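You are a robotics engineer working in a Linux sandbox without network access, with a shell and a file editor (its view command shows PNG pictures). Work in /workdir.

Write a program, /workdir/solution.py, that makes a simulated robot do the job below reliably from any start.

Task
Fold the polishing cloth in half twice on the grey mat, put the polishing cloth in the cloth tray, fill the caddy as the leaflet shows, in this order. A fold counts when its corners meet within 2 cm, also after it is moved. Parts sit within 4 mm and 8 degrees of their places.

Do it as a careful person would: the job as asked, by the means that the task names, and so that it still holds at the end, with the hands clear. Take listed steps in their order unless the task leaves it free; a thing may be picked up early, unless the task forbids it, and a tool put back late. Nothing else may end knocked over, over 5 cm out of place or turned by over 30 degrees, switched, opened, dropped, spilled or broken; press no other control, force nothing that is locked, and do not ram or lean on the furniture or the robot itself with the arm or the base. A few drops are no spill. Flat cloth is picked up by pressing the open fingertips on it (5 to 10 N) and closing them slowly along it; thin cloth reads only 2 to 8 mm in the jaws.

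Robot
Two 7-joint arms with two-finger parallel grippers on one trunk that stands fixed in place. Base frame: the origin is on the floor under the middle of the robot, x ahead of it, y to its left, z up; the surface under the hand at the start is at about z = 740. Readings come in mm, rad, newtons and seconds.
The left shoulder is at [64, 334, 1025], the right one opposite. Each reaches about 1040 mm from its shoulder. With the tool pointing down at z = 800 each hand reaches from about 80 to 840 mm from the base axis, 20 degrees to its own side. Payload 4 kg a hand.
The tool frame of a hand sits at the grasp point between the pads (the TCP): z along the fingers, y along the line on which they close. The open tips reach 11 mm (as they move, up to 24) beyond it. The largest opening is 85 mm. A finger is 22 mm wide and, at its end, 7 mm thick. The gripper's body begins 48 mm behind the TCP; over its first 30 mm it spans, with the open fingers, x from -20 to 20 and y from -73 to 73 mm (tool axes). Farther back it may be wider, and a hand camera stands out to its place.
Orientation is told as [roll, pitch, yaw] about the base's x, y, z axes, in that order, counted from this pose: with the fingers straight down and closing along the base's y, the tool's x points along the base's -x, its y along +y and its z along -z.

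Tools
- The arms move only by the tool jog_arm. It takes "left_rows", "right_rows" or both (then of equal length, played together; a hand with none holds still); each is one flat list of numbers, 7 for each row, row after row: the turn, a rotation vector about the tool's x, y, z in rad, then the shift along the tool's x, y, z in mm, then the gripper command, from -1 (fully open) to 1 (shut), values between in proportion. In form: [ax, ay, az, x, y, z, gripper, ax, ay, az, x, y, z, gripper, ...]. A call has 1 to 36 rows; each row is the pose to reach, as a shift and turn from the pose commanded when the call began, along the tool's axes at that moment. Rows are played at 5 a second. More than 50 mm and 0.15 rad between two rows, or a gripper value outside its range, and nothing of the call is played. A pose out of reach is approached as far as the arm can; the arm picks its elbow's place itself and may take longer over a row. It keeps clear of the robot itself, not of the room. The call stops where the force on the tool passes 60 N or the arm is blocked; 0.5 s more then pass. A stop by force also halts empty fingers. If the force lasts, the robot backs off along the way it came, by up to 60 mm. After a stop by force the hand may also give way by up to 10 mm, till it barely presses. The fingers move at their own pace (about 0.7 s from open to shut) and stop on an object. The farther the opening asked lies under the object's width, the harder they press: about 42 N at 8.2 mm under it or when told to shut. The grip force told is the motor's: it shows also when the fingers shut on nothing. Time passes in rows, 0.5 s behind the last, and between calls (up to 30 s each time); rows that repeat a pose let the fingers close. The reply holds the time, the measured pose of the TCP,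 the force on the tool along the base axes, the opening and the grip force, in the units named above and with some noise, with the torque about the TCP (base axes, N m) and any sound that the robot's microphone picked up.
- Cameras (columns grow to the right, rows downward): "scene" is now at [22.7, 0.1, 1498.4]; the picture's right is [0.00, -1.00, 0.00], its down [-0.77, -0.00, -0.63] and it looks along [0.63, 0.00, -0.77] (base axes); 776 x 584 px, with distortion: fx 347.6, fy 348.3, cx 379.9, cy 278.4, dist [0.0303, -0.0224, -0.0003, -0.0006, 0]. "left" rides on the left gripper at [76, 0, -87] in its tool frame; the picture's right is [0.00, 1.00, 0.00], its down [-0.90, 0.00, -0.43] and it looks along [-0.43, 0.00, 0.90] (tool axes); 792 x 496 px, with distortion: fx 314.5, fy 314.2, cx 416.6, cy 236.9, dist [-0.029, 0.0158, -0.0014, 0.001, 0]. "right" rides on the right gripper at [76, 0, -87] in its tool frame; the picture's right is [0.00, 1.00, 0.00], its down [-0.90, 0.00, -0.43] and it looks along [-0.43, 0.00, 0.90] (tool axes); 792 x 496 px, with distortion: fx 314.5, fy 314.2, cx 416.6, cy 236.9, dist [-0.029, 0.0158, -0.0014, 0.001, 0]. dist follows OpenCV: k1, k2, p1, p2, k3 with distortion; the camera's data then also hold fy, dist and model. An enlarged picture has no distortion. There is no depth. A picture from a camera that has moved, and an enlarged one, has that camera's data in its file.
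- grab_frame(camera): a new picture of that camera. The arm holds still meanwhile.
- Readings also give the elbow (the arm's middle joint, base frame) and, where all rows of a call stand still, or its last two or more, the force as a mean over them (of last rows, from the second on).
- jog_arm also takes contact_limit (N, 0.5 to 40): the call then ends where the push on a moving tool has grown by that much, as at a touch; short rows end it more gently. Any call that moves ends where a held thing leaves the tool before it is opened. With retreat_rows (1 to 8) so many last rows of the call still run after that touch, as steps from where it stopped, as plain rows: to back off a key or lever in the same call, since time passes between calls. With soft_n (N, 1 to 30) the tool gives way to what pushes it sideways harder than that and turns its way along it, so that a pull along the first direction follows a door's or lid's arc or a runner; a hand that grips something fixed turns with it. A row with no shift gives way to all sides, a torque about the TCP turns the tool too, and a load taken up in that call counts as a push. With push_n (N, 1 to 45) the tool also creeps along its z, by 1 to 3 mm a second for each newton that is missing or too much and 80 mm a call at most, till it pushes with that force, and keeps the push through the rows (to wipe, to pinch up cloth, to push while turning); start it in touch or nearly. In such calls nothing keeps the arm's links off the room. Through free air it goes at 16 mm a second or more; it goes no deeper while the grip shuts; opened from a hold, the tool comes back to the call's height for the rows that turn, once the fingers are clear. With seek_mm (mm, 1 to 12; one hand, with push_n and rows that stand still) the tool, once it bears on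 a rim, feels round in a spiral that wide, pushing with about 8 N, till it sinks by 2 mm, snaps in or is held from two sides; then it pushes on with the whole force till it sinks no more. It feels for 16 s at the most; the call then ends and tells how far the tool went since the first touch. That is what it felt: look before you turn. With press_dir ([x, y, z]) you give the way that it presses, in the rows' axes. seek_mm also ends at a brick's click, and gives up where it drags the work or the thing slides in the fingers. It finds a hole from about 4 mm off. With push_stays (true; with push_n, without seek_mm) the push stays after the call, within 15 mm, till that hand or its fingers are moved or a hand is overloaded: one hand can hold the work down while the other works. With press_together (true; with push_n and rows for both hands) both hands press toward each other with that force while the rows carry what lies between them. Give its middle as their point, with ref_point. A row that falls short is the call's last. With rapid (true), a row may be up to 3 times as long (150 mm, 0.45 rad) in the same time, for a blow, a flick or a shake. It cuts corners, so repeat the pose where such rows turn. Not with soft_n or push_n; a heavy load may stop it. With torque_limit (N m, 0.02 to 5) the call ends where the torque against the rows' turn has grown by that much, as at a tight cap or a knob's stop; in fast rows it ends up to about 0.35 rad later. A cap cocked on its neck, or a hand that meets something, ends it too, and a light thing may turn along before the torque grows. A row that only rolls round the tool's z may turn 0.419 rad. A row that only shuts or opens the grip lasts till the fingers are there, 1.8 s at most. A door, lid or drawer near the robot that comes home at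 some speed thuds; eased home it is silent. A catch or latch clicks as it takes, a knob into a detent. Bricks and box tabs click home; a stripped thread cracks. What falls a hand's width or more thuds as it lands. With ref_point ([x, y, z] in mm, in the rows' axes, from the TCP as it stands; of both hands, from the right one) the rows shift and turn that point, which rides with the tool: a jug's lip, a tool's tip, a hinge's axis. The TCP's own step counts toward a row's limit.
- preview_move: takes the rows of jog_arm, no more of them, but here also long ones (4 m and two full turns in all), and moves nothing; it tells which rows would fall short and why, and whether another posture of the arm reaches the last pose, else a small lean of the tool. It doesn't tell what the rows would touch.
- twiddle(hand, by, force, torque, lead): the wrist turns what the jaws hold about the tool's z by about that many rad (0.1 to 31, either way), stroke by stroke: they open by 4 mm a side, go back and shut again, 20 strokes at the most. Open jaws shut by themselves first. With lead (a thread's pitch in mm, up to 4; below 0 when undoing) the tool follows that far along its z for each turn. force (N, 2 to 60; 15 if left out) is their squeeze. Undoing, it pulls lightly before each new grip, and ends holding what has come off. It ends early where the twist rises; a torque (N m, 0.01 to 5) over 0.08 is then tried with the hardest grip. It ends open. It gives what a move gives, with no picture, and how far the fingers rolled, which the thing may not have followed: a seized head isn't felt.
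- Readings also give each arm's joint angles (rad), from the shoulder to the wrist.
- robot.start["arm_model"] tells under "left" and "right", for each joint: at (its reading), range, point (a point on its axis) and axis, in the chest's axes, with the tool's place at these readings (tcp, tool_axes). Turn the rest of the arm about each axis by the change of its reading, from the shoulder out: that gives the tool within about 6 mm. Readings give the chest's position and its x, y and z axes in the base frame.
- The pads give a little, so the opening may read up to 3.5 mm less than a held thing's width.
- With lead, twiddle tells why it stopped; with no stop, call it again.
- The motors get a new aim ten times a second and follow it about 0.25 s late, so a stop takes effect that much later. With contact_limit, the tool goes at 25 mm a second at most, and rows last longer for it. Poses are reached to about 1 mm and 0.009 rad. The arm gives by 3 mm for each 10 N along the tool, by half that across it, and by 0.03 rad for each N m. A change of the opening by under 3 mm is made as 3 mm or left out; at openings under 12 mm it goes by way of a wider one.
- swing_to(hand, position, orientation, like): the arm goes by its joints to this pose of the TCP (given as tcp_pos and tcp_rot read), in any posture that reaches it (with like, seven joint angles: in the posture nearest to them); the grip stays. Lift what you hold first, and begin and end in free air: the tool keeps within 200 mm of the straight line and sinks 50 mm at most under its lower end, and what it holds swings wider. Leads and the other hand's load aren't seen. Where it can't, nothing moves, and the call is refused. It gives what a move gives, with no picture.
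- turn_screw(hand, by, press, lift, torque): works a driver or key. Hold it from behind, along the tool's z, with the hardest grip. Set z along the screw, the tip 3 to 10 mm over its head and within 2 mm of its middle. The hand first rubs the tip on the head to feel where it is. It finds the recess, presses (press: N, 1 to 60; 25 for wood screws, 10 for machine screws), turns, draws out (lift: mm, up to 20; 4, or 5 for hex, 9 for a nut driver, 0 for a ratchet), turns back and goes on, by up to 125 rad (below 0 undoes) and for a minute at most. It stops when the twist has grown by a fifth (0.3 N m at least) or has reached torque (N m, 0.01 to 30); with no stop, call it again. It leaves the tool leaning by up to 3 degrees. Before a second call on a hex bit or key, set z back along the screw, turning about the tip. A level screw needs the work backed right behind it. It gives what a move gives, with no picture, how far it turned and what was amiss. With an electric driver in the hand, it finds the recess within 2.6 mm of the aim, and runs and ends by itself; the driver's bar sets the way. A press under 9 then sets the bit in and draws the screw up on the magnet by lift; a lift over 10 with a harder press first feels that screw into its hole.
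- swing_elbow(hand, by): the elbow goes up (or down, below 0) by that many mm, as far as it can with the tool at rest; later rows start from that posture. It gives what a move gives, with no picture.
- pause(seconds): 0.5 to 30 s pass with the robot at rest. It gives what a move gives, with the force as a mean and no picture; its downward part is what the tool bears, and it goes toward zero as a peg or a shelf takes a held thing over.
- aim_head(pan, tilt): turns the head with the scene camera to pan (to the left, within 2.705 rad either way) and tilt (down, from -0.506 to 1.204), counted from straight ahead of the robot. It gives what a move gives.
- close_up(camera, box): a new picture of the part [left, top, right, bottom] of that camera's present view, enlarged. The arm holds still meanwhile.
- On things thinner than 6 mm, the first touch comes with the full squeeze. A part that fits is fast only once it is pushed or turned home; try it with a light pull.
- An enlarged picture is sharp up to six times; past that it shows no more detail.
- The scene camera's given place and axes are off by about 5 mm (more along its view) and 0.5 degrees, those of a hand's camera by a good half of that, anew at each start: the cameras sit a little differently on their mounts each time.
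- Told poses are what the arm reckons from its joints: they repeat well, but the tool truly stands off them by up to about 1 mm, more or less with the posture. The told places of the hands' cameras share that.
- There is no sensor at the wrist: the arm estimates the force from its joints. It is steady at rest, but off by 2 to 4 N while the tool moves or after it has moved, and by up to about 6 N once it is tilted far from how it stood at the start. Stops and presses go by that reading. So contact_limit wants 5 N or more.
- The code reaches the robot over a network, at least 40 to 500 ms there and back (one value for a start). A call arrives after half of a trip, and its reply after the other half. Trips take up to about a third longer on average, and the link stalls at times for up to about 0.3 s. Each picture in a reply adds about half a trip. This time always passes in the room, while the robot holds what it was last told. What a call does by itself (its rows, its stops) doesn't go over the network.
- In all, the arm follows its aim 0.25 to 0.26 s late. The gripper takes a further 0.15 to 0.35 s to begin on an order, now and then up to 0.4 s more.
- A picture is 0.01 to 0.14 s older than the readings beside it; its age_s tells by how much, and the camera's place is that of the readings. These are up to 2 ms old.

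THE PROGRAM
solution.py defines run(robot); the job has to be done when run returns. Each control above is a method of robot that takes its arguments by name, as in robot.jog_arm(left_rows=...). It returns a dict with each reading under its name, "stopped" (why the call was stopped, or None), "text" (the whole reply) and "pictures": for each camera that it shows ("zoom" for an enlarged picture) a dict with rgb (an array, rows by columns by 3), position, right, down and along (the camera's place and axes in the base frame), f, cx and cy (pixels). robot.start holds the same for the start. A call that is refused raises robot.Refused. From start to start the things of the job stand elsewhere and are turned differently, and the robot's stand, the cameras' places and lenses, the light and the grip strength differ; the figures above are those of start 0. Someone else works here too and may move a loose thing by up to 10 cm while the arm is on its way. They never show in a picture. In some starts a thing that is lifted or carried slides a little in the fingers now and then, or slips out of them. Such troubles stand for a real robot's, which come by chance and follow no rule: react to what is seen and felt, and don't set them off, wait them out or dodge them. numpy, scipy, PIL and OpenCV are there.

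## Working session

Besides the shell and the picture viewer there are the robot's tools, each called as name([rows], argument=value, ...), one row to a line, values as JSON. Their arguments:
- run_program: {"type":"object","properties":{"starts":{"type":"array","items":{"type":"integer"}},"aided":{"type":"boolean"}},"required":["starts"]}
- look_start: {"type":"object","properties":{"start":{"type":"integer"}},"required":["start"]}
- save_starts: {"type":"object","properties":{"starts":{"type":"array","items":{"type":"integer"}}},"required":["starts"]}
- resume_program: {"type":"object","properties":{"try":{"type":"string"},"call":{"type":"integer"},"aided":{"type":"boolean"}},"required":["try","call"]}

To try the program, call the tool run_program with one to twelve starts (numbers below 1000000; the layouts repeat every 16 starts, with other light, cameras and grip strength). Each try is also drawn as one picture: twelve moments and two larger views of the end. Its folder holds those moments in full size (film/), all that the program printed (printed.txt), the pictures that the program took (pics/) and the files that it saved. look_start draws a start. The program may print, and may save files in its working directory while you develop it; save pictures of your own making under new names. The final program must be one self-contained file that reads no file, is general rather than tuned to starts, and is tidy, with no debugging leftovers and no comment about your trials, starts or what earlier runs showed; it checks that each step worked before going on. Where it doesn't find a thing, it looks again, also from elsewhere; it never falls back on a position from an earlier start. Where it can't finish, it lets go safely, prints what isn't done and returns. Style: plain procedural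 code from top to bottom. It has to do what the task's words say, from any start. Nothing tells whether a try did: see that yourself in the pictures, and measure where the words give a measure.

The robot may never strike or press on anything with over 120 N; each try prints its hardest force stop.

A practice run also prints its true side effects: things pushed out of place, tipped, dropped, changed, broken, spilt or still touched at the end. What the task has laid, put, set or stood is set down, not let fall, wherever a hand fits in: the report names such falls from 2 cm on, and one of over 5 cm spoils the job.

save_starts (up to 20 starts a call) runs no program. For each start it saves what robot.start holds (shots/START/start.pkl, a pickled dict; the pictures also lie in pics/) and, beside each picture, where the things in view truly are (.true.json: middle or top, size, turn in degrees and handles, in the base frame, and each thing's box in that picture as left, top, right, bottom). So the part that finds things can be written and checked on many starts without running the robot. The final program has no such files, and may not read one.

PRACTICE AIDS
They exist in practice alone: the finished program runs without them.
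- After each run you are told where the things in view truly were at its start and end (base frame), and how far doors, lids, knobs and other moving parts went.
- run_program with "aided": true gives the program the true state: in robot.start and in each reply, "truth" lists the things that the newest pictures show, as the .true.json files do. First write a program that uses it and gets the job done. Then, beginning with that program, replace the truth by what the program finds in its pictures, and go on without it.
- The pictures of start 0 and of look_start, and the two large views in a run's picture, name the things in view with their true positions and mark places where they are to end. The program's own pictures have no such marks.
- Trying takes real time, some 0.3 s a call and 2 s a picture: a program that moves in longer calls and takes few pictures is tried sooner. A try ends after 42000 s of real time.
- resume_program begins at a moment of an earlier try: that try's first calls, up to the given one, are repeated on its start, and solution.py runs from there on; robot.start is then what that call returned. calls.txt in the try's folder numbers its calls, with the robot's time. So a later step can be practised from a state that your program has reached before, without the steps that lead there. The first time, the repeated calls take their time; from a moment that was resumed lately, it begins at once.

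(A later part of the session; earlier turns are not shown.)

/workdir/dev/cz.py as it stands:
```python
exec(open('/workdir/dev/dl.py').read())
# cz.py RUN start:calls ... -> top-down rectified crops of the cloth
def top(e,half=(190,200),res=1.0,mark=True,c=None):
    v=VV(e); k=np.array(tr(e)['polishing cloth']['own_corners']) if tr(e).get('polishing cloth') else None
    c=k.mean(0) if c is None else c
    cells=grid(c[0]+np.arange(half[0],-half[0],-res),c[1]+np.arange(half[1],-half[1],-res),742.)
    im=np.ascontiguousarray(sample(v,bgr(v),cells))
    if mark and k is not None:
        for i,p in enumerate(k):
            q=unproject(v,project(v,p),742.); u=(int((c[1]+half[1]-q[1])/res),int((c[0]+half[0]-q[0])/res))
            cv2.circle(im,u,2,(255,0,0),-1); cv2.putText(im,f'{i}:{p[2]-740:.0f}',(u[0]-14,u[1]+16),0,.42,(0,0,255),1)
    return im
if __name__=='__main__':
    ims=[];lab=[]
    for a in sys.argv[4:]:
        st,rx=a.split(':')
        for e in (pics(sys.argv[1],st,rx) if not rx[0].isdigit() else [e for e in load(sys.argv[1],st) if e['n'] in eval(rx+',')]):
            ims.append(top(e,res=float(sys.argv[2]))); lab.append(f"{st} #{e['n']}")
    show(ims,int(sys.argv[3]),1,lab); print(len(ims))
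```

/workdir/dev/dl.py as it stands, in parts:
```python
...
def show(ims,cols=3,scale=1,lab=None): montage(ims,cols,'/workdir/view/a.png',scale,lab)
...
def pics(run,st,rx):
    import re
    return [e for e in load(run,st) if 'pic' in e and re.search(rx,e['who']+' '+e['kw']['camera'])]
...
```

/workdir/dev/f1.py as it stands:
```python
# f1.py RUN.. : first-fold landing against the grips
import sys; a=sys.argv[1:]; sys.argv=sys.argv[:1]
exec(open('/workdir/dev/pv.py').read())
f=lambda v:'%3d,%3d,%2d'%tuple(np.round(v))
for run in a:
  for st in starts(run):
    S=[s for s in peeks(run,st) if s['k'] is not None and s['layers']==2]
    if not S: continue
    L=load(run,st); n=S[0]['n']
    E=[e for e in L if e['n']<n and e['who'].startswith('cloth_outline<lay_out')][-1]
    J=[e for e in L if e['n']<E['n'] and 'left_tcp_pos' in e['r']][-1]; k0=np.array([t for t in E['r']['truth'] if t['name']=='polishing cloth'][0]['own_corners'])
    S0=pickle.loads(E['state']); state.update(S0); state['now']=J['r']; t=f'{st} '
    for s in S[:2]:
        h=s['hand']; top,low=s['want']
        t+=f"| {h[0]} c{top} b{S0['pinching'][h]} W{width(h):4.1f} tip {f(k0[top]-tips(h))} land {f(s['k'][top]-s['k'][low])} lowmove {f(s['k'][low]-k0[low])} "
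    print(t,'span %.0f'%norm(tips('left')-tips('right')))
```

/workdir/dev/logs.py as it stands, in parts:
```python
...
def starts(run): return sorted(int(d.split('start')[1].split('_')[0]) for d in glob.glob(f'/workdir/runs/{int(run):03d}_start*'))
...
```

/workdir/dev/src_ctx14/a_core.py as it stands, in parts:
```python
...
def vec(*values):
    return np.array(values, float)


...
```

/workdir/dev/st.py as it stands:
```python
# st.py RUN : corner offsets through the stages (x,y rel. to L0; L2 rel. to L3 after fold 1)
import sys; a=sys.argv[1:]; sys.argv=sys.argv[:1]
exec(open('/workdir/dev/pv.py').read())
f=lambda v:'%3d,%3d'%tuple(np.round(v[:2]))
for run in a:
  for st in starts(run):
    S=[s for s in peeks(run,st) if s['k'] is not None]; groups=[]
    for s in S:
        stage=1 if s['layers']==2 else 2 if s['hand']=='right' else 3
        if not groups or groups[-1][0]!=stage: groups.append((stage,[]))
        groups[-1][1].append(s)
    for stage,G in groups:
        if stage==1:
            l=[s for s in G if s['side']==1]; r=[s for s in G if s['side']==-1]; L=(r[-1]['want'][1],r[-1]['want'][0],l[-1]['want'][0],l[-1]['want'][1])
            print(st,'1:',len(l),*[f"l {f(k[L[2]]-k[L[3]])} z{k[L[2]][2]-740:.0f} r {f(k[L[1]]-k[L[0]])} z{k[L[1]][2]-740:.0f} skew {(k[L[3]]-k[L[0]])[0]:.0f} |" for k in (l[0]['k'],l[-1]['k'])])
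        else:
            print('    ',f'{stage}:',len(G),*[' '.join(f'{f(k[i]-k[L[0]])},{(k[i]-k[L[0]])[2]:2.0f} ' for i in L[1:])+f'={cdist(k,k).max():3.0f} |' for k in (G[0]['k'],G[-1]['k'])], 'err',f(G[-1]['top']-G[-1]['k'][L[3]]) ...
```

run_program(starts=[1377,1378,1379,1380,1381,1382,1383,1384,1385,1387,1388,1390], aided=true)

```text
start 1377: the program ran to its end; ended at 338 s after 177 calls; force stops 0; side effects: none; picture: runs/042_start1377/film.png
truly, at the start (base frame, mm): polishing cloth middle [484.0, -39.0, 759.0], its own corners [[577.0, -45.0, 747.0], [541.0, -118.0, 747.0], [396.0, -44.0, 741.0], [453.0, 78.0, 741.0]], 27% lying open; grey mat top [648.0, -35.0, 740.0], turned -90.0 degrees; tray top [518.0, 300.0, 744.0], turned -90.0 degrees; four-hole caddy middle [572.0, -216.0, 754.0], turned -157.0 degrees; cleaner bottle middle [709.0, -330.0, 796.0], turned 71.0 degrees; dust blower middle [333.0, -321.0, 804.0], turned 41.0 degrees; swab tube middle [501.0, -363.0, 782.0], turned 31.0 degrees; lens brush middle [415.0, -286.0, 748.0], turned 94.0 degrees; cloth tray middle [518.0, 300.0, 751.0], turned -90.0 degrees
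truly, at the end (base frame, mm): polishing cloth middle [510.0, 305.0, 749.0], its own corners [[443.0, 226.0, 756.0], [433.0, 234.0, 752.0], [433.0, 234.0, 745.0], [437.0, 240.0, 753.0]], 27% lying open; grey mat top [648.0, -35.0, 740.0], turned -90.0 degrees; tray top [518.0, 300.0, 744.0], turned -90.0 degrees; four-hole caddy middle [572.0, -326.0, 754.0], turned -157.0 degrees; cleaner bottle middle [709.0, -330.0, 796.0], turned 71.0 degrees; dust blower middle [333.0, -321.0, 804.0], turned 41.0 degrees; swab tube middle [501.0, -363.0, 782.0], turned 31.0 degrees; lens brush middle [384.0, -255.0, 748.0], turned -1.0 degrees; cloth tray middle [518.0, 300.0, 751.0], turned -90.0 degrees; scrap tray middle [588.0, 530.0, 754.0], turned -90.0 degrees; controller faceplate middle [548.0, 735.0, 761.0], turned -90.0 degrees; game controller middle [524.0, 735.0, 751.0], turned -90.0 degrees
spread 16.9
None

start 1378: the program ran to its end; ended at 449 s after 186 calls; force stops 0; side effects: none; picture: runs/042_start1378/film.png
truly, at the start (base frame, mm): polishing cloth middle [443.0, 14.0, 758.0], its own corners [[539.0, 15.0, 746.0], [496.0, -63.0, 741.0], [356.0, 21.0, 741.0], [477.0, 101.0, 745.0]], 26% lying open; grey mat top [648.0, -35.0, 740.0], turned -90.0 degrees; tray top [518.0, 300.0, 744.0], turned -90.0 degrees; four-hole caddy middle [623.0, -371.0, 754.0], turned -38.0 degrees; cleaner bottle middle [471.0, -281.0, 796.0], turned 3.0 degrees; dust blower middle [493.0, -415.0, 804.0], turned 100.0 degrees; swab tube middle [567.0, -108.0, 782.0], turned -89.0 degrees; lens brush middle [423.0, -219.0, 748.0], turned 91.0 degrees; cloth tray middle [518.0, 300.0, 751.0], turned -90.0 degrees
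truly, at the end (base frame, mm): polishing cloth middle [463.0, -112.0, 748.0], its own corners [[401.0, -167.0, 763.0], [380.0, -162.0, 751.0], [382.0, -166.0, 741.0], [461.0, -104.0, 766.0]], 25% lying open; grey mat top [648.0, -35.0, 740.0], turned -90.0 degrees; tray top [518.0, 300.0, 744.0], turned -90.0 degrees; four-hole caddy middle [623.0, -371.0, 754.0], turned -38.0 degrees; cleaner bottle middle [505.0, -313.0, 796.0], turned 7.0 degrees; dust blower middle [493.0, -415.0, 804.0], turned 100.0 degrees; swab tube middle [343.0, -292.0, 782.0], turned -89.0 degrees; lens brush middle [400.0, -251.0, 748.0], turned 0.0 degrees; cloth tray middle [518.0, 300.0, 751.0], turned -90.0 degrees; scrap tray middle [588.0, 530.0, 754.0], turned -90.0 degrees
a layer of the cloth flipped over

start 1379: the program ran to its end; ended at 477 s after 260 calls; force stops 0; side effects: none; picture: runs/042_start1379/film.png
truly, at the start (base frame, mm): polishing cloth middle [644.0, -39.0, 760.0], its own corners [[731.0, -46.0, 746.0], [662.0, -112.0, 741.0], [558.0, -4.0, 741.0], [709.0, 45.0, 743.0]], 24% lying open; grey mat top [748.0, -35.0, 740.0], turned -90.0 degrees; tray top [618.0, 300.0, 744.0], turned -90.0 degrees; four-hole caddy middle [679.0, -294.0, 754.0], turned -92.0 degrees; cleaner bottle middle [596.0, -136.0, 796.0], turned -25.0 degrees; dust blower middle [868.0, -440.0, 804.0], turned 87.0 degrees; swab tube middle [712.0, -376.0, 782.0], turned -160.0 degrees; lens brush middle [493.0, -279.0, 748.0], turned 68.0 degrees; cloth tray middle [618.0, 300.0, 751.0], turned -90.0 degrees
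truly, at the end (base frame, mm): polishing cloth middle [609.0, 310.0, 749.0], its own corners [[537.0, 240.0, 745.0], [539.0, 235.0, 745.0], [533.0, 228.0, 747.0], [530.0, 249.0, 756.0]], 27% lying open; grey mat top [748.0, -35.0, 740.0], turned -90.0 degrees; tray top [619.0, 302.0, 744.0], turned -90.0 degrees; four-hole caddy middle [679.0, -294.0, 754.0], turned -92.0 degrees; cleaner bottle middle [544.0, -391.0, 796.0], turned -25.0 degrees; dust blower middle [868.0, -440.0, 804.0], turned 87.0 degrees; swab tube middle [712.0, -376.0, 782.0], turned -160.0 degrees; lens brush middle [480.0, -251.0, 748.0], turned 0.0 degrees; cloth tray middle [619.0, 302.0, 751.0], turned -90.0 degrees; scrap tray middle [688.0, 530.0, 754.0], turned -90.0 degrees; new thumb stick middle [645.0, 712.0, 766.0], turned -90.0 degrees; game controller middle [624.0, 735.0, 751.0], turned -90.0 degrees; controller faceplate middle [648.0, 735.0, 761.0], turned -90.0 degrees; stick retainer middle [645.0, 735.0, 757.0], turned -90.0 degrees; new thumb stick middle [645.0, 758.0, 766.0], turned -90.0 degrees
spread 23.0
None

start 1380: the program ran to its end; ended at 326 s after 182 calls; force stops 0; side effects: none; picture: runs/042_start1380/film.png
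truly, at the start (base frame, mm): polishing cloth middle [616.0, -192.0, 761.0], its own corners [[698.0, -164.0, 752.0], [664.0, -240.0, 741.0], [502.0, -212.0, 741.0], [618.0, -86.0, 741.0]], 24% lying open; grey mat top [798.0, -135.0, 740.0], turned -90.0 degrees; tray top [668.0, 200.0, 744.0], turned -90.0 degrees; four-hole caddy middle [624.0, -451.0, 754.0], turned 1.0 degrees; cleaner bottle middle [797.0, -432.0, 796.0], turned -145.0 degrees; dust blower middle [705.0, -439.0, 804.0], turned -94.0 degrees; swab tube middle [510.0, -555.0, 782.0], turned -35.0 degrees; lens brush middle [530.0, -341.0, 748.0], turned 62.0 degrees; cloth tray middle [668.0, 200.0, 751.0], turned -90.0 degrees
truly, at the end (base frame, mm): polishing cloth middle [664.0, 205.0, 749.0], its own corners [[594.0, 122.0, 759.0], [592.0, 131.0, 753.0], [592.0, 134.0, 745.0], [592.0, 137.0, 754.0]], 26% lying open; grey mat top [798.0, -135.0, 740.0], turned -90.0 degrees; tray top [668.0, 200.0, 744.0], turned -90.0 degrees; four-hole caddy middle [624.0, -451.0, 754.0], turned 1.0 degrees; cleaner bottle middle [797.0, -432.0, 796.0], turned -145.0 degrees; dust blower middle [705.0, -439.0, 804.0], turned -94.0 degrees; swab tube middle [510.0, -555.0, 782.0], turned -35.0 degrees; lens brush middle [514.0, -413.0, 748.0], turned 90.0 degrees; cloth tray middle [668.0, 200.0, 751.0], turned -90.0 degrees; scrap tray middle [738.0, 430.0, 754.0], turned -90.0 degrees; new thumb stick middle [695.0, 612.0, 766.0], turned -90.0 degrees; game controller middle [674.0, 635.0, 751.0], turned -90.0 degrees; controller faceplate middle [698.0, 635.0, 761.0], turned -90.0 degrees; new thumb stick middle [695.0, 658.0, 766.0], turned -90.0 degrees
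spread 18.5
None

start 1381: the program ran to its end; ended at 350 s after 176 calls; force stops 0; side effects: none; picture: runs/042_start1381/film.png
truly, at the start (base frame, mm): polishing cloth middle [625.0, -4.0, 758.0], its own corners [[704.0, 17.0, 750.0], [672.0, -60.0, 741.0], [512.0, -16.0, 741.0], [623.0, 120.0, 741.0]], 24% lying open; grey mat top [748.0, -35.0, 740.0], turned -90.0 degrees; tray top [618.0, 300.0, 744.0], turned -90.0 degrees; four-hole caddy middle [684.0, -239.0, 754.0], turned -132.0 degrees; cleaner bottle middle [594.0, -427.0, 796.0], turned -114.0 degrees; dust blower middle [781.0, -407.0, 804.0], turned -48.0 degrees; swab tube middle [467.0, -383.0, 782.0], turned 51.0 degrees; lens brush middle [528.0, -268.0, 748.0], turned 121.0 degrees
truly, at the end (base frame, mm): polishing cloth middle [611.0, 308.0, 749.0], its own corners [[542.0, 226.0, 757.0], [537.0, 239.0, 753.0], [535.0, 240.0, 745.0], [537.0, 241.0, 757.0]], 26% lying open; grey mat top [748.0, -35.0, 740.0], turned -90.0 degrees; tray top [618.0, 300.0, 744.0], turned -90.0 degrees; four-hole caddy middle [684.0, -307.0, 754.0], turned -132.0 degrees; cleaner bottle middle [594.0, -427.0, 796.0], turned -114.0 degrees; dust blower middle [781.0, -407.0, 804.0], turned -48.0 degrees; swab tube middle [467.0, -383.0, 782.0], turned 51.0 degrees; lens brush middle [480.0, -256.0, 748.0], turned 0.0 degrees; cloth tray middle [618.0, 300.0, 751.0], turned -90.0 degrees; scrap tray middle [688.0, 530.0, 754.0], turned -90.0 degrees; game controller middle [624.0, 735.0, 751.0], turned -90.0 degrees; controller faceplate middle [648.0, 735.0, 761.0], turned -90.0 degrees
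spread 19.7
None

start 1382: the program ran to its end; ended at 377 s after 198 calls; force stops 0; side effects: none; picture: runs/042_start1382/film.png
truly, at the start (base frame, mm): polishing cloth middle [527.0, -50.0, 759.0], its own corners [[617.0, -13.0, 744.0], [589.0, -94.0, 741.0], [423.0, -75.0, 741.0], [511.0, 58.0, 742.0]], 27% lying open; grey mat top [648.0, -35.0, 740.0], turned -90.0 degrees; tray top [518.0, 300.0, 744.0], turned -90.0 degrees; four-hole caddy middle [543.0, -305.0, 754.0], turned -98.0 degrees; cleaner bottle middle [731.0, -424.0, 796.0], turned 19.0 degrees; dust blower middle [376.0, -82.0, 804.0], turned -70.0 degrees; swab tube middle [631.0, -100.0, 782.0], turned -140.0 degrees; lens brush middle [364.0, -304.0, 748.0], turned 113.0 degrees; cloth tray middle [518.0, 300.0, 751.0], turned -90.0 degrees
truly, at the end (base frame, mm): polishing cloth middle [515.0, 299.0, 750.0], its own corners [[457.0, 217.0, 761.0], [438.0, 232.0, 752.0], [438.0, 228.0, 745.0], [439.0, 231.0, 760.0]], 26% lying open; grey mat top [648.0, -35.0, 740.0], turned -90.0 degrees; tray top [518.0, 300.0, 744.0], turned -90.0 degrees; four-hole caddy middle [543.0, -305.0, 754.0], turned -98.0 degrees; cleaner bottle middle [731.0, -424.0, 796.0], turned 19.0 degrees; dust blower middle [467.0, -411.0, 804.0], turned -119.0 degrees; swab tube middle [684.0, -375.0, 782.0], turned -141.0 degrees; lens brush middle [364.0, -304.0, 748.0], turned 113.0 degrees; cloth tray middle [518.0, 300.0, 751.0], turned -90.0 degrees; scrap tray middle [588.0, 530.0, 754.0], turned -90.0 degrees; controller faceplate middle [548.0, 735.0, 761.0], turned -90.0 degrees; game controller middle [524.0, 735.0, 751.0], turned -90.0 degrees
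spread 27.2
None

start 1383: the program ran to its end; ended at 264 s after 137 calls; force stops 0; side effects: none; picture: runs/042_start1383/film.png
truly, at the start (base frame, mm): polishing cloth middle [526.0, 1.0, 758.0], its own corners [[611.0, 1.0, 743.0], [557.0, -70.0, 742.0], [436.0, 12.0, 741.0], [528.0, 118.0, 741.0]], 24% lying open; grey mat top [648.0, -35.0, 740.0], turned -90.0 degrees; tray top [518.0, 300.0, 744.0], turned -90.0 degrees; four-hole caddy middle [581.0, -228.0, 754.0], turned 171.0 degrees; cleaner bottle middle [330.0, -181.0, 796.0], turned -71.0 degrees; dust blower middle [566.0, -425.0, 804.0], turned -157.0 degrees; swab tube middle [428.0, -218.0, 782.0], turned -147.0 degrees; lens brush middle [401.0, -381.0, 748.0], turned 116.0 degrees; cloth tray middle [518.0, 300.0, 751.0], turned -90.0 degrees
truly, at the end (base frame, mm): polishing cloth middle [475.0, -123.0, 748.0], its own corners [[402.0, -173.0, 779.0], [404.0, -182.0, 747.0], [408.0, -181.0, 741.0], [412.0, -182.0, 762.0]], 25% lying open; grey mat top [648.0, -35.0, 740.0], turned -90.0 degrees; tray top [518.0, 300.0, 744.0], turned -90.0 degrees; four-hole caddy middle [620.0, -257.0, 754.0], turned 171.0 degrees; cleaner bottle middle [467.0, -313.0, 796.0], turned -71.0 degrees; dust blower middle [566.0, -425.0, 804.0], turned -157.0 degrees; swab tube middle [405.0, -294.0, 782.0], turned -147.0 degrees; lens brush middle [401.0, -381.0, 748.0], turned 116.0 degrees; cloth tray middle [518.0, 300.0, 751.0], turned -90.0 degrees; scrap tray middle [588.0, 530.0, 754.0], turned -90.0 degrees
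a layer of the cloth flipped over

start 1384: the program ran to its end; ended at 448 s after 204 calls; force stops 0; side effects: none; picture: runs/042_start1384/film.png
truly, at the start (base frame, mm): polishing cloth middle [412.0, -35.0, 760.0], its own corners [[500.0, -40.0, 747.0], [452.0, -116.0, 741.0], [325.0, -32.0, 741.0], [425.0, 73.0, 741.0]], 24% lying open; grey mat top [598.0, -85.0, 740.0], turned -90.0 degrees; tray top [468.0, 250.0, 744.0], turned -90.0 degrees; four-hole caddy middle [412.0, -268.0, 754.0], turned 171.0 degrees; cleaner bottle middle [476.0, -525.0, 796.0], turned -143.0 degrees; dust blower middle [633.0, -353.0, 804.0], turned -52.0 degrees; swab tube middle [603.0, -209.0, 782.0], turned 22.0 degrees; lens brush middle [318.0, -409.0, 748.0], turned 84.0 degrees; cloth tray middle [468.0, 250.0, 751.0], turned -90.0 degrees; caddy leaflet middle [789.0, -287.0, 873.0], turned -89.0 degrees
truly, at the end (base frame, mm): polishing cloth middle [466.0, 259.0, 748.0], its own corners [[397.0, 179.0, 756.0], [395.0, 184.0, 753.0], [395.0, 184.0, 745.0], [394.0, 187.0, 755.0]], 25% lying open; grey mat top [598.0, -85.0, 740.0], turned -90.0 degrees; tray top [468.0, 250.0, 744.0], turned -90.0 degrees; four-hole caddy middle [412.0, -378.0, 754.0], turned 172.0 degrees; cleaner bottle middle [476.0, -525.0, 796.0], turned -143.0 degrees; dust blower middle [615.0, -364.0, 804.0], turned -51.0 degrees; swab tube middle [515.0, -383.0, 782.0], turned 23.0 degrees; lens brush middle [318.0, -409.0, 748.0], turned 84.0 degrees; cloth tray middle [468.0, 250.0, 751.0], turned -90.0 degrees; scrap tray middle [538.0, 480.0, 754.0], turned -90.0 degrees; controller faceplate middle [498.0, 685.0, 761.0], turned -90.0 degrees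; game controller middle [474.0, 685.0, 751.0], turned -90.0 degrees; new thumb stick middle [495.0, 708.0, 766.0], turned -90.0 degrees; caddy leaflet middle [789.0, -287.0, 873.0], turned -89.0 degrees
spread 12.2
None

start 1385: the program ran to its end; ended at 376 s after 231 calls; force stops 0; side effects: none; picture: runs/042_start1385/film.png
truly, at the start (base frame, mm): polishing cloth middle [455.0, 22.0, 759.0], its own corners [[541.0, 63.0, 747.0], [518.0, -21.0, 741.0], [366.0, -10.0, 741.0], [432.0, 128.0, 745.0]], 27% lying open; grey mat top [648.0, -35.0, 740.0], turned -90.0 degrees; tray top [518.0, 300.0, 744.0], turned -90.0 degrees; four-hole caddy middle [509.0, -289.0, 754.0], turned 20.0 degrees; cleaner bottle middle [670.0, -252.0, 796.0], turned 63.0 degrees; dust blower middle [672.0, -358.0, 804.0], turned -29.0 degrees; swab tube middle [361.0, -166.0, 782.0], turned 105.0 degrees; lens brush middle [385.0, -339.0, 748.0], turned 96.0 degrees; cloth tray middle [518.0, 300.0, 751.0], turned -90.0 degrees
truly, at the end (base frame, mm): polishing cloth middle [505.0, 309.0, 750.0], its own corners [[435.0, 230.0, 753.0], [419.0, 252.0, 753.0], [420.0, 243.0, 745.0], [428.0, 247.0, 752.0]], 26% lying open; grey mat top [648.0, -35.0, 740.0], turned -90.0 degrees; tray top [518.0, 300.0, 744.0], turned -90.0 degrees; four-hole caddy middle [509.0, -324.0, 754.0], turned 20.0 degrees; cleaner bottle middle [602.0, -311.0, 796.0], turned 63.0 degrees; dust blower middle [672.0, -358.0, 804.0], turned -29.0 degrees; swab tube middle [421.0, -290.0, 782.0], turned 105.0 degrees; lens brush middle [385.0, -339.0, 748.0], turned 96.0 degrees; cloth tray middle [518.0, 300.0, 751.0], turned -90.0 degrees; scrap tray middle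 [588.0, 530.0, 754.0], turned -90.0 degrees; controller faceplate middle [548.0, 735.0, 761.0], turned -90.0 degrees; game controller middle [524.0, 735.0, 751.0], turned -90.0 degrees
spread 27.2
None

start 1387: the program ran to its end; ended at 476 s after 244 calls; force stops 0; side effects: none; picture: runs/042_start1387/film.png
truly, at the start (base frame, mm): polishing cloth middle [580.0, -143.0, 759.0], its own corners [[667.0, -138.0, 748.0], [622.0, -206.0, 741.0], [493.0, -136.0, 741.0], [590.0, -27.0, 741.0]], 23% lying open; grey mat top [748.0, -85.0, 740.0], turned -90.0 degrees; tray top [618.0, 250.0, 744.0], turned -90.0 degrees; four-hole caddy middle [676.0, -361.0, 754.0], turned 83.0 degrees; cleaner bottle middle [447.0, -476.0, 796.0], turned 16.0 degrees; dust blower middle [660.0, -467.0, 804.0], turned 33.0 degrees; swab tube middle [569.0, -499.0, 782.0], turned -175.0 degrees; lens brush middle [504.0, -390.0, 748.0], turned 84.0 degrees
truly, at the end (base frame, mm): polishing cloth middle [616.0, 245.0, 749.0], its own corners [[530.0, 183.0, 745.0], [543.0, 156.0, 756.0], [543.0, 186.0, 754.0], [562.0, 181.0, 745.0]], 29% lying open; grey mat top [748.0, -85.0, 740.0], turned -90.0 degrees; tray top [618.0, 250.0, 744.0], turned -90.0 degrees; four-hole caddy middle [676.0, -361.0, 754.0], turned 83.0 degrees; cleaner bottle middle [447.0, -476.0, 796.0], turned 16.0 degrees; dust blower middle [660.0, -467.0, 804.0], turned 33.0 degrees; swab tube middle [569.0, -499.0, 782.0], turned -175.0 degrees; lens brush middle [504.0, -390.0, 748.0], turned 84.0 degrees; cloth tray middle [618.0, 250.0, 751.0], turned -90.0 degrees; scrap tray middle [688.0, 480.0, 754.0], turned -90.0 degrees; game controller middle [624.0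, 685.0, 751.0], turned -90.0 degrees; controller faceplate middle [648.0, 685.0, 761.0], turned -90.0 degrees
spread 33.3
None

start 1388: the program ran to its end; ended at 339 s after 197 calls; force stops 0; side effects: none; picture: runs/042_start1388/film.png
truly, at the start (base frame, mm): polishing cloth middle [531.0, -3.0, 763.0], its own corners [[602.0, 21.0, 757.0], [569.0, -65.0, 741.0], [445.0, 12.0, 741.0], [533.0, 108.0, 743.0]], 22% lying open; grey mat top [748.0, -35.0, 740.0], turned -90.0 degrees; tray top [618.0, 300.0, 744.0], turned -90.0 degrees; four-hole caddy middle [708.0, -204.0, 754.0], turned 126.0 degrees; cleaner bottle middle [813.0, -341.0, 796.0], turned -93.0 degrees; dust blower middle [644.0, -396.0, 804.0], turned -154.0 degrees; swab tube middle [471.0, -452.0, 782.0], turned -99.0 degrees; lens brush middle [529.0, -400.0, 748.0], turned 104.0 degrees; cloth tray middle [618.0, 300.0, 751.0], turned -90.0 degrees
truly, at the end (base frame, mm): polishing cloth middle [606.0, 303.0, 749.0], its own corners [[525.0, 230.0, 751.0], [527.0, 241.0, 759.0], [528.0, 238.0, 745.0], [526.0, 244.0, 751.0]], 26% lying open; grey mat top [748.0, -35.0, 740.0], turned -90.0 degrees; tray top [618.0, 300.0, 744.0], turned -90.0 degrees; four-hole caddy middle [708.0, -222.0, 754.0], turned 126.0 degrees; cleaner bottle middle [813.0, -341.0, 796.0], turned -93.0 degrees; dust blower middle [644.0, -396.0, 804.0], turned -154.0 degrees; swab tube middle [471.0, -452.0, 782.0], turned -99.0 degrees; lens brush middle [529.0, -400.0, 748.0], turned 104.0 degrees; cloth tray middle [618.0, 300.0, 751.0], turned -90.0 degrees; scrap tray middle [688.0, 530.0, 754.0], turned -90.0 degrees; new thumb stick middle [645.0, 712.0, 766.0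], turned -90.0 degrees; game controller middle [624.0, 735.0, 751.0], turned -90.0 degrees; controller faceplate middle [648.0, 735.0, 761.0], turned -90.0 degrees
spread 14.4
None

start 1390: the program ran to its end; ended at 330 s after 186 calls; force stops 0; side effects: none; picture: runs/042_start1390/film.png
truly, at the start (base frame, mm): polishing cloth middle [563.0, -33.0, 759.0], its own corners [[649.0, -15.0, 743.0], [618.0, -108.0, 742.0], [484.0, -33.0, 741.0], [527.0, 87.0, 741.0]], 28% lying open; grey mat top [698.0, -85.0, 740.0], turned -90.0 degrees; tray top [568.0, 250.0, 744.0], turned -90.0 degrees; four-hole caddy middle [666.0, -343.0, 754.0], turned 112.0 degrees; cleaner bottle middle [579.0, -508.0, 796.0], turned 113.0 degrees; dust blower middle [503.0, -362.0, 804.0], turned 32.0 degrees; swab tube middle [458.0, -501.0, 782.0], turned 83.0 degrees; lens brush middle [427.0, -301.0, 748.0], turned 107.0 degrees; cloth tray middle [568.0, 250.0, 751.0], turned -90.0 degrees
truly, at the end (base frame, mm): polishing cloth middle [567.0, 259.0, 751.0], its own corners [[515.0, 159.0, 745.0], [495.0, 193.0, 752.0], [493.0, 188.0, 746.0], [495.0, 189.0, 758.0]], 26% lying open; grey mat top [698.0, -85.0, 740.0], turned -90.0 degrees; tray top [568.0, 250.0, 744.0], turned -90.0 degrees; four-hole caddy middle [666.0, -343.0, 754.0], turned 112.0 degrees; cleaner bottle middle [579.0, -508.0, 796.0], turned 113.0 degrees; dust blower middle [503.0, -362.0, 804.0], turned 32.0 degrees; swab tube middle [458.0, -501.0, 782.0], turned 83.0 degrees; lens brush middle [392.0, -363.0, 748.0], turned 90.0 degrees; cloth tray middle [568.0, 250.0, 751.0], turned -90.0 degrees; scrap tray middle [638.0, 480.0, 754.0], turned -90.0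 degrees; game controller middle [574.0, 685.0, 751.0], turned -90.0 degrees; controller faceplate middle [598.0, 685.0, 761.0], turned -90.0 degrees
spread 40.1
None
```

```bash
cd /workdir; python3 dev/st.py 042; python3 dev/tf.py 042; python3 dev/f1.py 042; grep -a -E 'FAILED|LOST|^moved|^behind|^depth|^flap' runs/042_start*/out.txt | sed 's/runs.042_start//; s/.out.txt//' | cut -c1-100
```

```text
1377 1: 3 l  -2,  8 z1 r  -4, 14 z3 skew -2 | l   6,  2 z2 r  -1,  5 z11 skew -1 |
     2: 1  -6,  4, 7    3, -4,11   -2,  4,11 = 13 |  -6,  4, 7    3, -4,11   -2,  4,11 = 13 | err  -1,  0 mem  -1, -1
     3: 2   0,  0, 7   12, -7,14    9, 12, 9 = 20 |   0,  0, 7   10, -8,11    4,  6, 8 = 17 | err  -1,  0 mem  -2, -1
1378 1: 2 l  24,-15 z4 r   3, -3 z12 skew 52 | l  24,-11 z4 r  -3, -1 z11 skew 53 |
1379 1: 6 l  -6,  5 z9 r   4, 15 z3 skew -9 | l   1, -1 z9 r   2, -2 z1 skew 7 |
     2: 3   1,  0, 2   -1,-16, 0    7,-15, 9 = 19 |   1,  1, 2   -2, -9, 0    3, -4,10 = 12 | err   0,  0 mem   4, -3
     3: 3   2,  1, 2    5, -7, 5   11, 15, 9 = 23 |   2, -5, 0   -4,-12, 2   -7,  9,11 = 23 | err   0,-11 mem  -2, -1
1380 1: 4 l  -7,-12 z1 r   3, -6 z10 skew -4 | l  -3, -7 z2 r   5, -8 z11 skew -2 |
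     2: 1   1, -3, 9    4, -7,11    2, -2,10 = 14 |   1, -3, 9    4, -7,11    2, -2,10 = 14 | err   0, -3 mem  -1, -2
     3: 2   2,  1,10    7, -2,15    7, 14,12 = 20 |   0, -3, 8    2,-12,14    0,  3, 9 = 19 | err  -3, -2 mem  -2,  0
1381 1: 3 l -15,-17 z1 r   7, -9 z11 skew -1 | l   1, -7 z3 r   6, -2 z11 skew -1 |
     2: 1   0,  0, 7    6, -8,14    3, -5,14 = 17 |   0,  0, 7    6, -8,14    3, -5,14 = 17 | err   1,  2 mem  -2, -1
     3: 2   3,  1, 8   10, -5,14    6, 10,12 = 18 |   2, -1, 8    7,-14,12    2,  1,12 = 20 | err   1,  1 mem   0, -1
1382 1: 4 l  -1,-10 z3 r  -2, 18 z9 skew -4 | l   2,  2 z1 r   0, 13 z12 skew -4 |
     2: 2  -5, 12, 7   14,-11,12    1, -6,14 = 30 |  -5, 11, 7   14,-11,13   -4,  1,15 = 30 | err  -1,  0 mem  -3, -2
     3: 2   1,  8, 7   26,  0,19   11, 14,12 = 32 |   0,  4, 7   19,-11,16    1,  3,15 = 27 | err   1,  2 mem  -1, -1
1383 1: 2 l  13,-10 z3 r   1,  0 z4 skew -5 | l  10,-12 z3 r  -3, -2 z4 skew -5 |
1384 1: 3 l  10, -3 z3 r  12,  6 z3 skew -5 | l   5, -3 z3 r   5,  1 z10 skew -3 |
     2: 2  -1, -1, 6    8,-11,11    5, -9,11 = 17 |  -2, -1, 7    6, -8,10   -1, -3,10 = 14 | err   0,  1 mem   1, -1
     3: 2   3,  0, 7   16, -5,11   14,  2,10 = 20 |   0,  0, 8    2, -5,11   -1,  3,10 = 12 | err  -1,  0 mem  -1, -1
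1385 1: 4 l -19,  4 z1 r -20, 25 z10 skew -1 | l  -6, -1 z2 r  -2,  6 z12 skew -1 |
     2: 4   1, 12,12    9,-33, 0   14,-29, 6 = 47 |  -4,  8, 9    8,-29, 0    3,-13, 8 = 40 | err  -1, -1 mem   5,-18
     3: 2  -1, 10, 8   19,-10,10   30, 16, 6 = 35 |  -1,  9, 8   15,-13, 8    8,  4, 7 = 27 | err  -1, -1 mem   0,  0
1387 1: 5 l  22,-12 z3 r  19,  9 z3 skew -10 | l  -2,-12 z2 r -19,  7 z1 skew 6 |
     2: 3 -25, 22,-2  -12,-17, 6   -8, -9,16 = 42 | -22, 23,-1  -23,-16, 2  -28, -2,15 = 39 | err   1,  0 mem -22,  5
     3: 3 -32,  2, 1  -20,-25,11  -28,  5,10 = 34 | -32,  2, 0  -19,-25,11  -19,  5, 9 = 33 | err   1, -1 mem -20,  5
1388 1: 4 l -25,-89 z7 r  12, -4 z3 skew 15 | l  -1, -4 z3 r   4,  7 z10 skew 43 |
     2: 2   2,  8, 7    5,-16, 0   15,-12,13 = 25 |  -3,  8, 5   -6,-14, 0   -3, -7,12 = 23 | err   1,  0 mem  -3, -7
     3: 2   0,  7, 8    4, -2, 6   10,  9,14 = 19 |  -2,  6, 6   -3, -8, 6   -1,  3,14 = 14 | err   1,  1 mem  -1, -1
1390 1: 1 l   3, -7 z4 r   2, -6 z6 skew -25 | l   3, -7 z4 r   2, -6 z6 skew -25 |
     2: 5   0, -6, 6    9,-34, 1   34, 64, 4 =101 |  -1, -7, 5   13,-40, 0   -5, -8,11 = 42 | err   0, -1 mem   4, -3
     3: 2   2,  6, 7   21,-21, 4    3, 10,11 = 37 |   2,  5, 6   22,-29,-1    2,  1,12 = 40 | err   0,  1 mem   0,  0
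1377 W2 ['5.90', '5.30'] W3 ['12.10'] pre [ 4 -4  4] lag [-4 -3  8] dx [ 6  9 11] rubs [ 0 -1 -6]
1379 W2 ['6.00', '11.60', '4.40'] W3 ['10.80'] pre [ 1 -9 -4] lag [ 0  2 19] dx [1 7 8] rubs [ -6 -12 -22] [ 0  7 16]
1380 W2 ['10.90', '7.10'] W3 ['11.20'] pre [-3 -7 -2] lag [ 4  5 16] dx [1 3 5] rubs [ -4 -10 -11]
1381 W2 ['6.40', '4.40'] W3 ['7.60'] pre [ 0 -8 -5] lag [ 1  3 15] dx [3 4 3] rubs [-2 -9 -9]
1382 W2 ['6.70', '3.90'] W3 ['3.10'] pre [ 11 -11   1] lag [-3 11 13] dx [ 6 12 15] rubs [ -4 -11 -11]
1384 W2 ['9.30', '4.10'] W3 ['7.50'] pre [-1 -8 -3] lag [1 3 5] dx [ 5 10 15] rubs [0 0 1]
1385 W2 ['4.10', '3.60'] W3 ['6.50'] pre [  8 -29 -13] lag [ 2 19 29] dx [ 3 11 27] rubs [ -1  -3 -12]
1387 W2 ['6.00', '3.60'] W3 ['7.20'] pre [ 23 -16  -2] lag [-21  -9   7] dx [-10   3   0] rubs [0 0 0] [0 0 0]
1388 W2 ['2.90', '3.10'] W3 ['6.80'] pre [  8 -14  -7] lag [-1 12 16] dx [ 3 10 13] rubs [-1 -6 -6]
1390 W2 ['4.70', '4.30'] W3 ['2.90'] pre [ -7 -40  -8] lag [13 19 18] dx [3 8 8] rubs [-1 -8 -9]
1377 | l c0 b39 W 2.9 tip  -1, 16, 5 land  -2,  8, 0 lowmove  -1,  1, 0 | r c1 b32 W 2.4 tip  -1,  0, 6 land  -4, 14, 2 lowmove  -2,  0,-4  span 281
1378 | l c0 b39 W 1.9 tip   0, 14, 3 land  24,-15, 3 lowmove  15,  2, 0 | r c1 b32 W 2.4 tip  -1,  4,18 land   3, -3, 9 lowmove -10,  3,-5  span 286
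1379 | l c2 b32 W 2.0 tip  -1, 16, 8 land  -6,  5, 8 lowmove   0,  0, 0 | r c1 b32 W 2.0 tip  -1,  4, 0 land   4, 15, 2 lowmove  -1,  0,-5  span 293
1380 | l c0 b39 W 2.4 tip  -1,-10, 1 land  -7,-12, 0 lowmove  15, -2, 0 | r c1 b32 W 3.1 tip  -3,  0,11 land   3, -6, 9 lowmove -13, -4,-1  span 279
1381 | l c0 b39 W 2.0 tip   0,-12, 3 land -15,-17, 0 lowmove   0,  0, 0 | r c1 b32 W 2.0 tip  -2, -2, 5 land   7, -9,10 lowmove  -1, -1, 0  span 286
1382 | l c0 b32 W 2.0 tip  -1,  3, 5 land  -1,-10, 2 lowmove  -1,  0, 0 | r c1 b32 W 2.5 tip  -2,  0, 8 land  -2, 18, 5 lowmove   1, -1,-1  span 257
1383 | l c0 b39 W 2.1 tip -11,-11,-10 land  13,-10, 2 lowmove   0,  1, 0 | r c1 b32 W 2.1 tip  -1, -2, 5 land   1,  0, 2 lowmove   0, -1,-7  span 293
1384 | l c0 b39 W 2.0 tip   0, -1,-2 land  10, -3, 2 lowmove   0,  1, 0 | r c1 b32 W 2.3 tip   0, -2, 7 land  12,  6,-1 lowmove   0, -3,-7  span 270
1385 | l c0 b32 W 1.9 tip  -2, -2,20 land -19,  4, 0 lowmove   0,  0, 0 | r c1 b32 W 2.4 tip   0, -1,10 land -20, 25, 9 lowmove  -1,  0, 0  span 276
1387 | l c1 b39 W 2.8 tip   0, -2,-1 land  22,-12, 2 lowmove  -7,  0, 0 | r c0 b39 W 1.2 tip  -2,-22, 5 land  19,  9,-1 lowmove  10,  0, 1  span 266
1388 | l c0 b38.0 W 2.3 tip  -1,  0, 0 land -25,-89, 6 lowmove   3, -3, 0 | r c3 b32 W 2.3 tip   0,  4, 2 land  12, -4, 2 lowmove  -8,  1,-3  span 280
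1390 | l c0 b39 W 1.4 tip   0, -3,13 land   3, -7, 3 lowmove  -1,  0, 0 | r c1 b32 W 2.5 tip  -1, -1,11 land   2, -6, 4 lowmove   4, -4,-9  span 272
1377:moved left [-0,1,0] 39
1377:moved right [-1,-0,0] 32
1377:depth 149.49 -3.00
1377:behind 0.00 [[-29,16,31],[-65,-240,-27],[-64,-247,-38],[-34,16,25]]
1377:flap 8
1378:moved left [16,1,0] 39
1378:moved right [-4,2,0] 32
1378:depth 132.52 4.56
1378:behind 0.00 [[-26,10,26],[-108,-230,-26],[-106,-234,-36],[-20,25,17]]
1378:flap 1138
1378:FAILED fold_cloth a layer of the cloth flipped over
1379:moved left [-1,-0,0] 32
1379:moved right [-4,0,0] 32
1379:depth 148.86 -2.49
1379:behind 1.00 [[-60,-252,-37],[-63,-248,-37],[-20,8,28],[-46,59,-37]]
1379:depth 143.12 0.93
1379:behind 0.00 [[-75,-242,-37],[-73,-241,-35],[-44,30,20],[-28,16,8]]
1379:flap 0
1380:moved left [14,-2,0] 39
1380:moved right [-5,-3,0] 32
1380:depth 152.47 4.44
1380:behind 0.00 [[-41,26,8],[-62,-253,-28],[-65,-250,-38],[-34,30,6]]
1380:flap 0
1381:moved left [-1,-1,0] 39
1381:moved right [-2,-0,0] 32
1381:depth 148.27 3.80
1381:behind 0.00 [[-35,21,-3],[-61,-243,-27],[-66,-247,-37],[-34,24,-10]]
1381:flap 0
1382:moved left [-0,-0,0] 32
1382:moved right [3,-2,0] 32
1382:depth 144.25 -3.00
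1382:behind 0.00 [[-28,15,7],[-62,-236,-25],[-62,-251,-36],[-30,28,-3]]
1382:flap 0
1383:moved left [1,2,0] 39
1383:moved right [2,-1,0] 32
1383:depth 136.15 7.91
1383:behind 0.00 [[-43,22,1],[-71,-244,-31],[-67,-243,-36],[-31,28,-4]]
1383:flap 646
1383:FAILED fold_cloth a layer of the cloth flipped over
1384:moved left [0,0,0] 39
1384:moved right [2,-2,0] 32
1384:depth 148.98 -3.00
1384:behind 0.00 [[-32,25,3],[-61,-249,-29],[-65,-253,-36],[-24,28,5]]
1384:flap 0
1385:LOST the cloth slipped ['right']
1385:moved left [-1,0,0] 32
1385:moved right [0,-1,0] 32
1385:depth 148.05 -3.00
1385:behind 0.00 [[-40,19,20],[-68,-223,-25],[-68,-235,-36],[-22,7,-10]]
1385:flap 121
1387:LOST the cloth slipped ['left']
1387:moved left [-2,2,0] 39
1387:moved right [10,-1,0] 39
1387:depth 144.27 5.80
1387:behind 0.00 [[-90,-228,-36],[-37,14,12],[-48,16,11],[-65,-248,-35]]
1387:flap 136
1388:moved left [2,0,0] 38.00
1388:moved right [-4,0,0] 32
1388:depth 148.83 -3.00
1388:behind 0.00 [[-28,2,36],[-25,16,-9],[-94,-239,-38],[-87,-230,-29]]
1388:flap 9
1390:moved left [-2,-0,0] 39
1390:moved right [8,-4,0] 32
1390:depth 147.04 5.28
1390:behind 0.00 [[-37,23,11],[-47,-253,-32],[-49,-248,-37],[-27,30,11]]
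1390:flap 137
```

```bash
cd /workdir; cat > dev/tops.py <<'EOF'
# tops.py RUN REGEX starts.. : rectified head pictures (last match each unless REGEX ends with *)
import sys; a=sys.argv[1:]; sys.argv=sys.argv[:1]
exec(open('/workdir/dev/cz.py').read().split("if __name__")[0])
import pickle
ims=[];lab=[]
for st in a[2:] or starts(a[0]):
    for rx in a[1].split(','):
        P=pics(a[0],int(st),rx)
        if not P: continue
        e=P[-1]; o=pickle.loads(e['state'])['origin']
        if 'flap' in rx: ims.append(top(e,half=(105,105),res=0.6,c=o+vec(65,-80,0)))
        else: ims.append(top(e,half=(125,190),res=0.85,c=o+vec(70,0,0)))
        lab.append(f"{st} #{e['n']}")
show(ims,4 if 'flap' in a[1] and ',' not in a[1] else 3,1,lab)
EOF
python3 dev/tops.py 042 'cloth_outline<fold_again'
```

```text
(no output)
```

View /workdir/view/a.png

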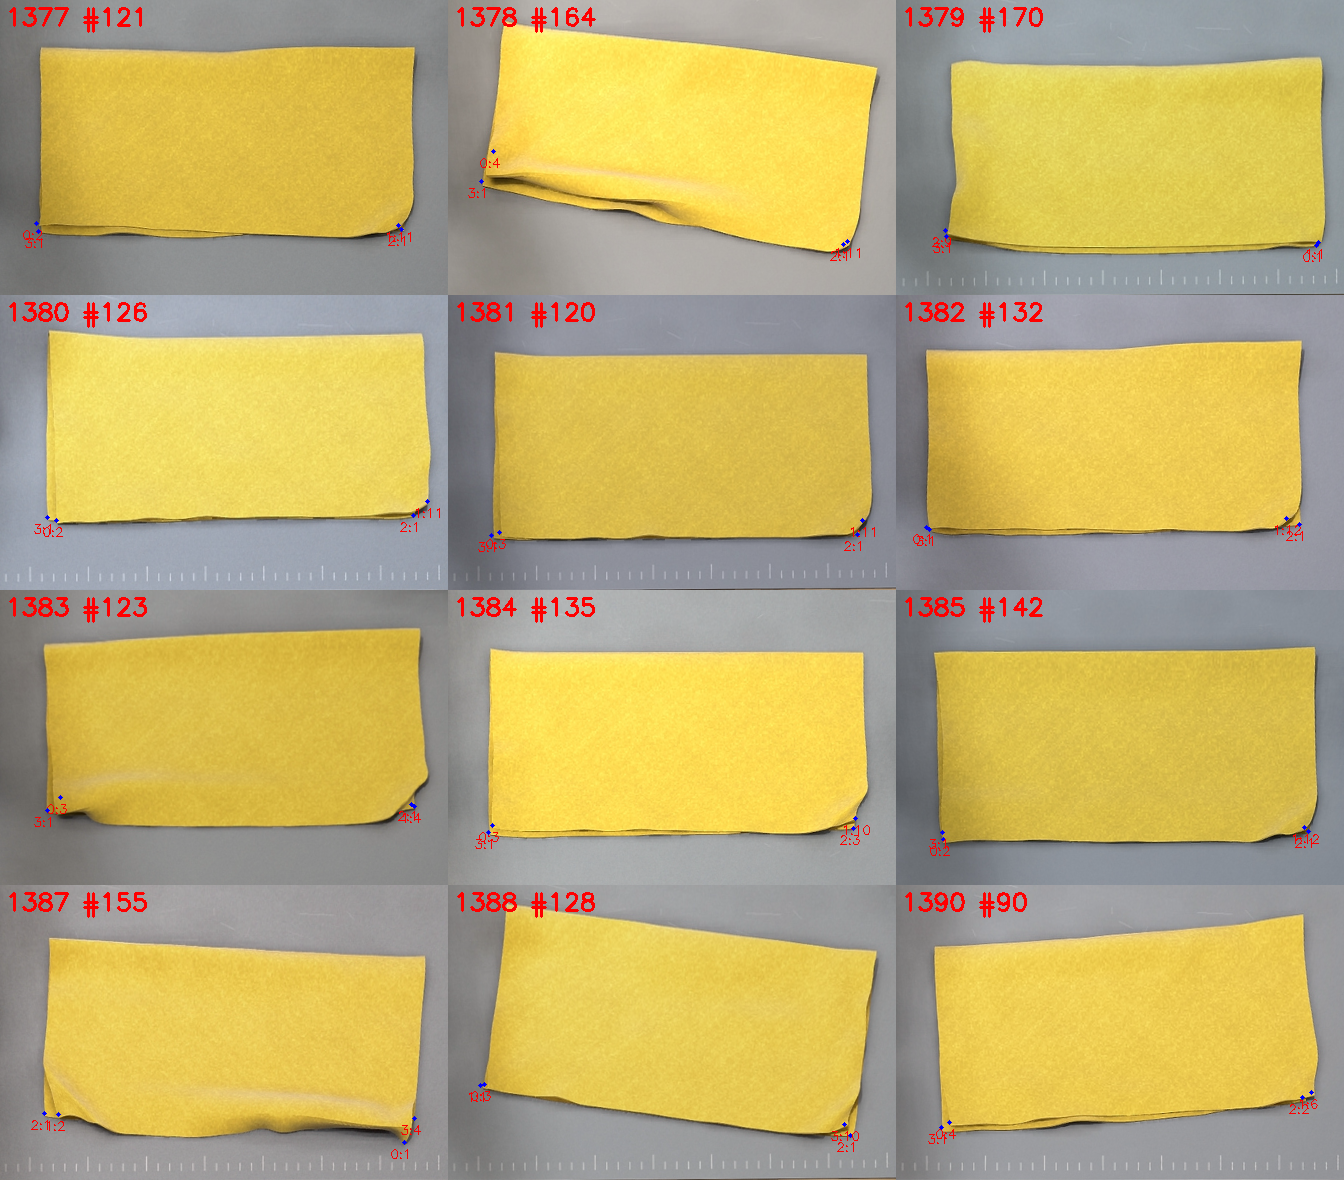

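```bash
cd /workdir; python3 dev/tops.py 042 'has_flap'; grep -a -A12 '^K flat' runs/042_start1388/out.txt | cut -c1-330
```

```text
K flat [[263,141,51],[-1,157,1],[-5,-159,4],[263,-135,54]] 66.00 405.00
#80 [170 1236] jog_a carry<succeeds<fold_once |l [512.7,120.8,814.7] F[0,-5,0] w2.3 e[305,248,1357] j0.73 |r [498.6,-177.9,815.0] F[1,8,0] w2.3 e[291,-214,1357] j0.62 
#81 [170 1239] close cloth_outline<fold_once<fold_cloth scene
truth [[60,137,52],[1,156,1],[-10,-158,4],[45,-145,54]]
moved left [2,0,0] 38.00
moved right [-4,0,0] 32
#82 [172 1256] jog_a fold_once<fold_cloth<succeeds |l [479.0,125.8,772.2] F[0,1,1] w0.0 e[322,250,1344] j0.62 |r [459.4,-182.9,773.1] F[0,1,0] w2.3 e[304,-216,1349] j0.49 stopped in row 5 (left hand): the held thing left the tool; the commanded pose is now the measured one
#83 [174 1266] jog_a release<fold_once<fold_cloth |l [478.7,125.8,775.0] F[0,3,0] w23.9 e[320,250,1346] j0.63 |r [459.7,-183.0,776.3] F[0,1,-2] w24.4 e[301,-216,1350] j0.49 
#84 [175 1269] jog_a release<fold_once<fold_cloth |l [478.2,130.8,845.6] F[1,1,-1] w35.9 e[270,257,1382] j0.66 |r [459.0,-187.7,846.3] F[1,-1,-1] w36.4 e[249,-224,1386] j0.53 
#85 [176 1272] jog_a pat<match_corners<fold_cloth |l [479.7,99.2,792.8] F[0,1,0] w0.0 e[283,162,1340] j0.80 |r [473.0,-154.3,793.1] F[0,0,1] w0.0 e[262,-126,1333] j0.68 
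#86 [179 1284] jog_a pat<match_corners<fold_cloth |l [455.9,124.1,765.9] F[-2,2,3] w0.0 e[290,169,1339] j0.67 |r [447.6,-177.4,766.6] F[0,0,6] w0.0 e[272,-138,1333] j0.56 
F 3.40 6.10
#87 [180 1291] jog_a pat<match_corners<fold_cloth |l [456.3,124.1,818.2] F[0,1,-1] w0.0 e[259,183,1366] j0.70 |r [448.4,-177.9,818.4] F[1,0,0] w0.0 e[239,-149,1360] j0.59 
```

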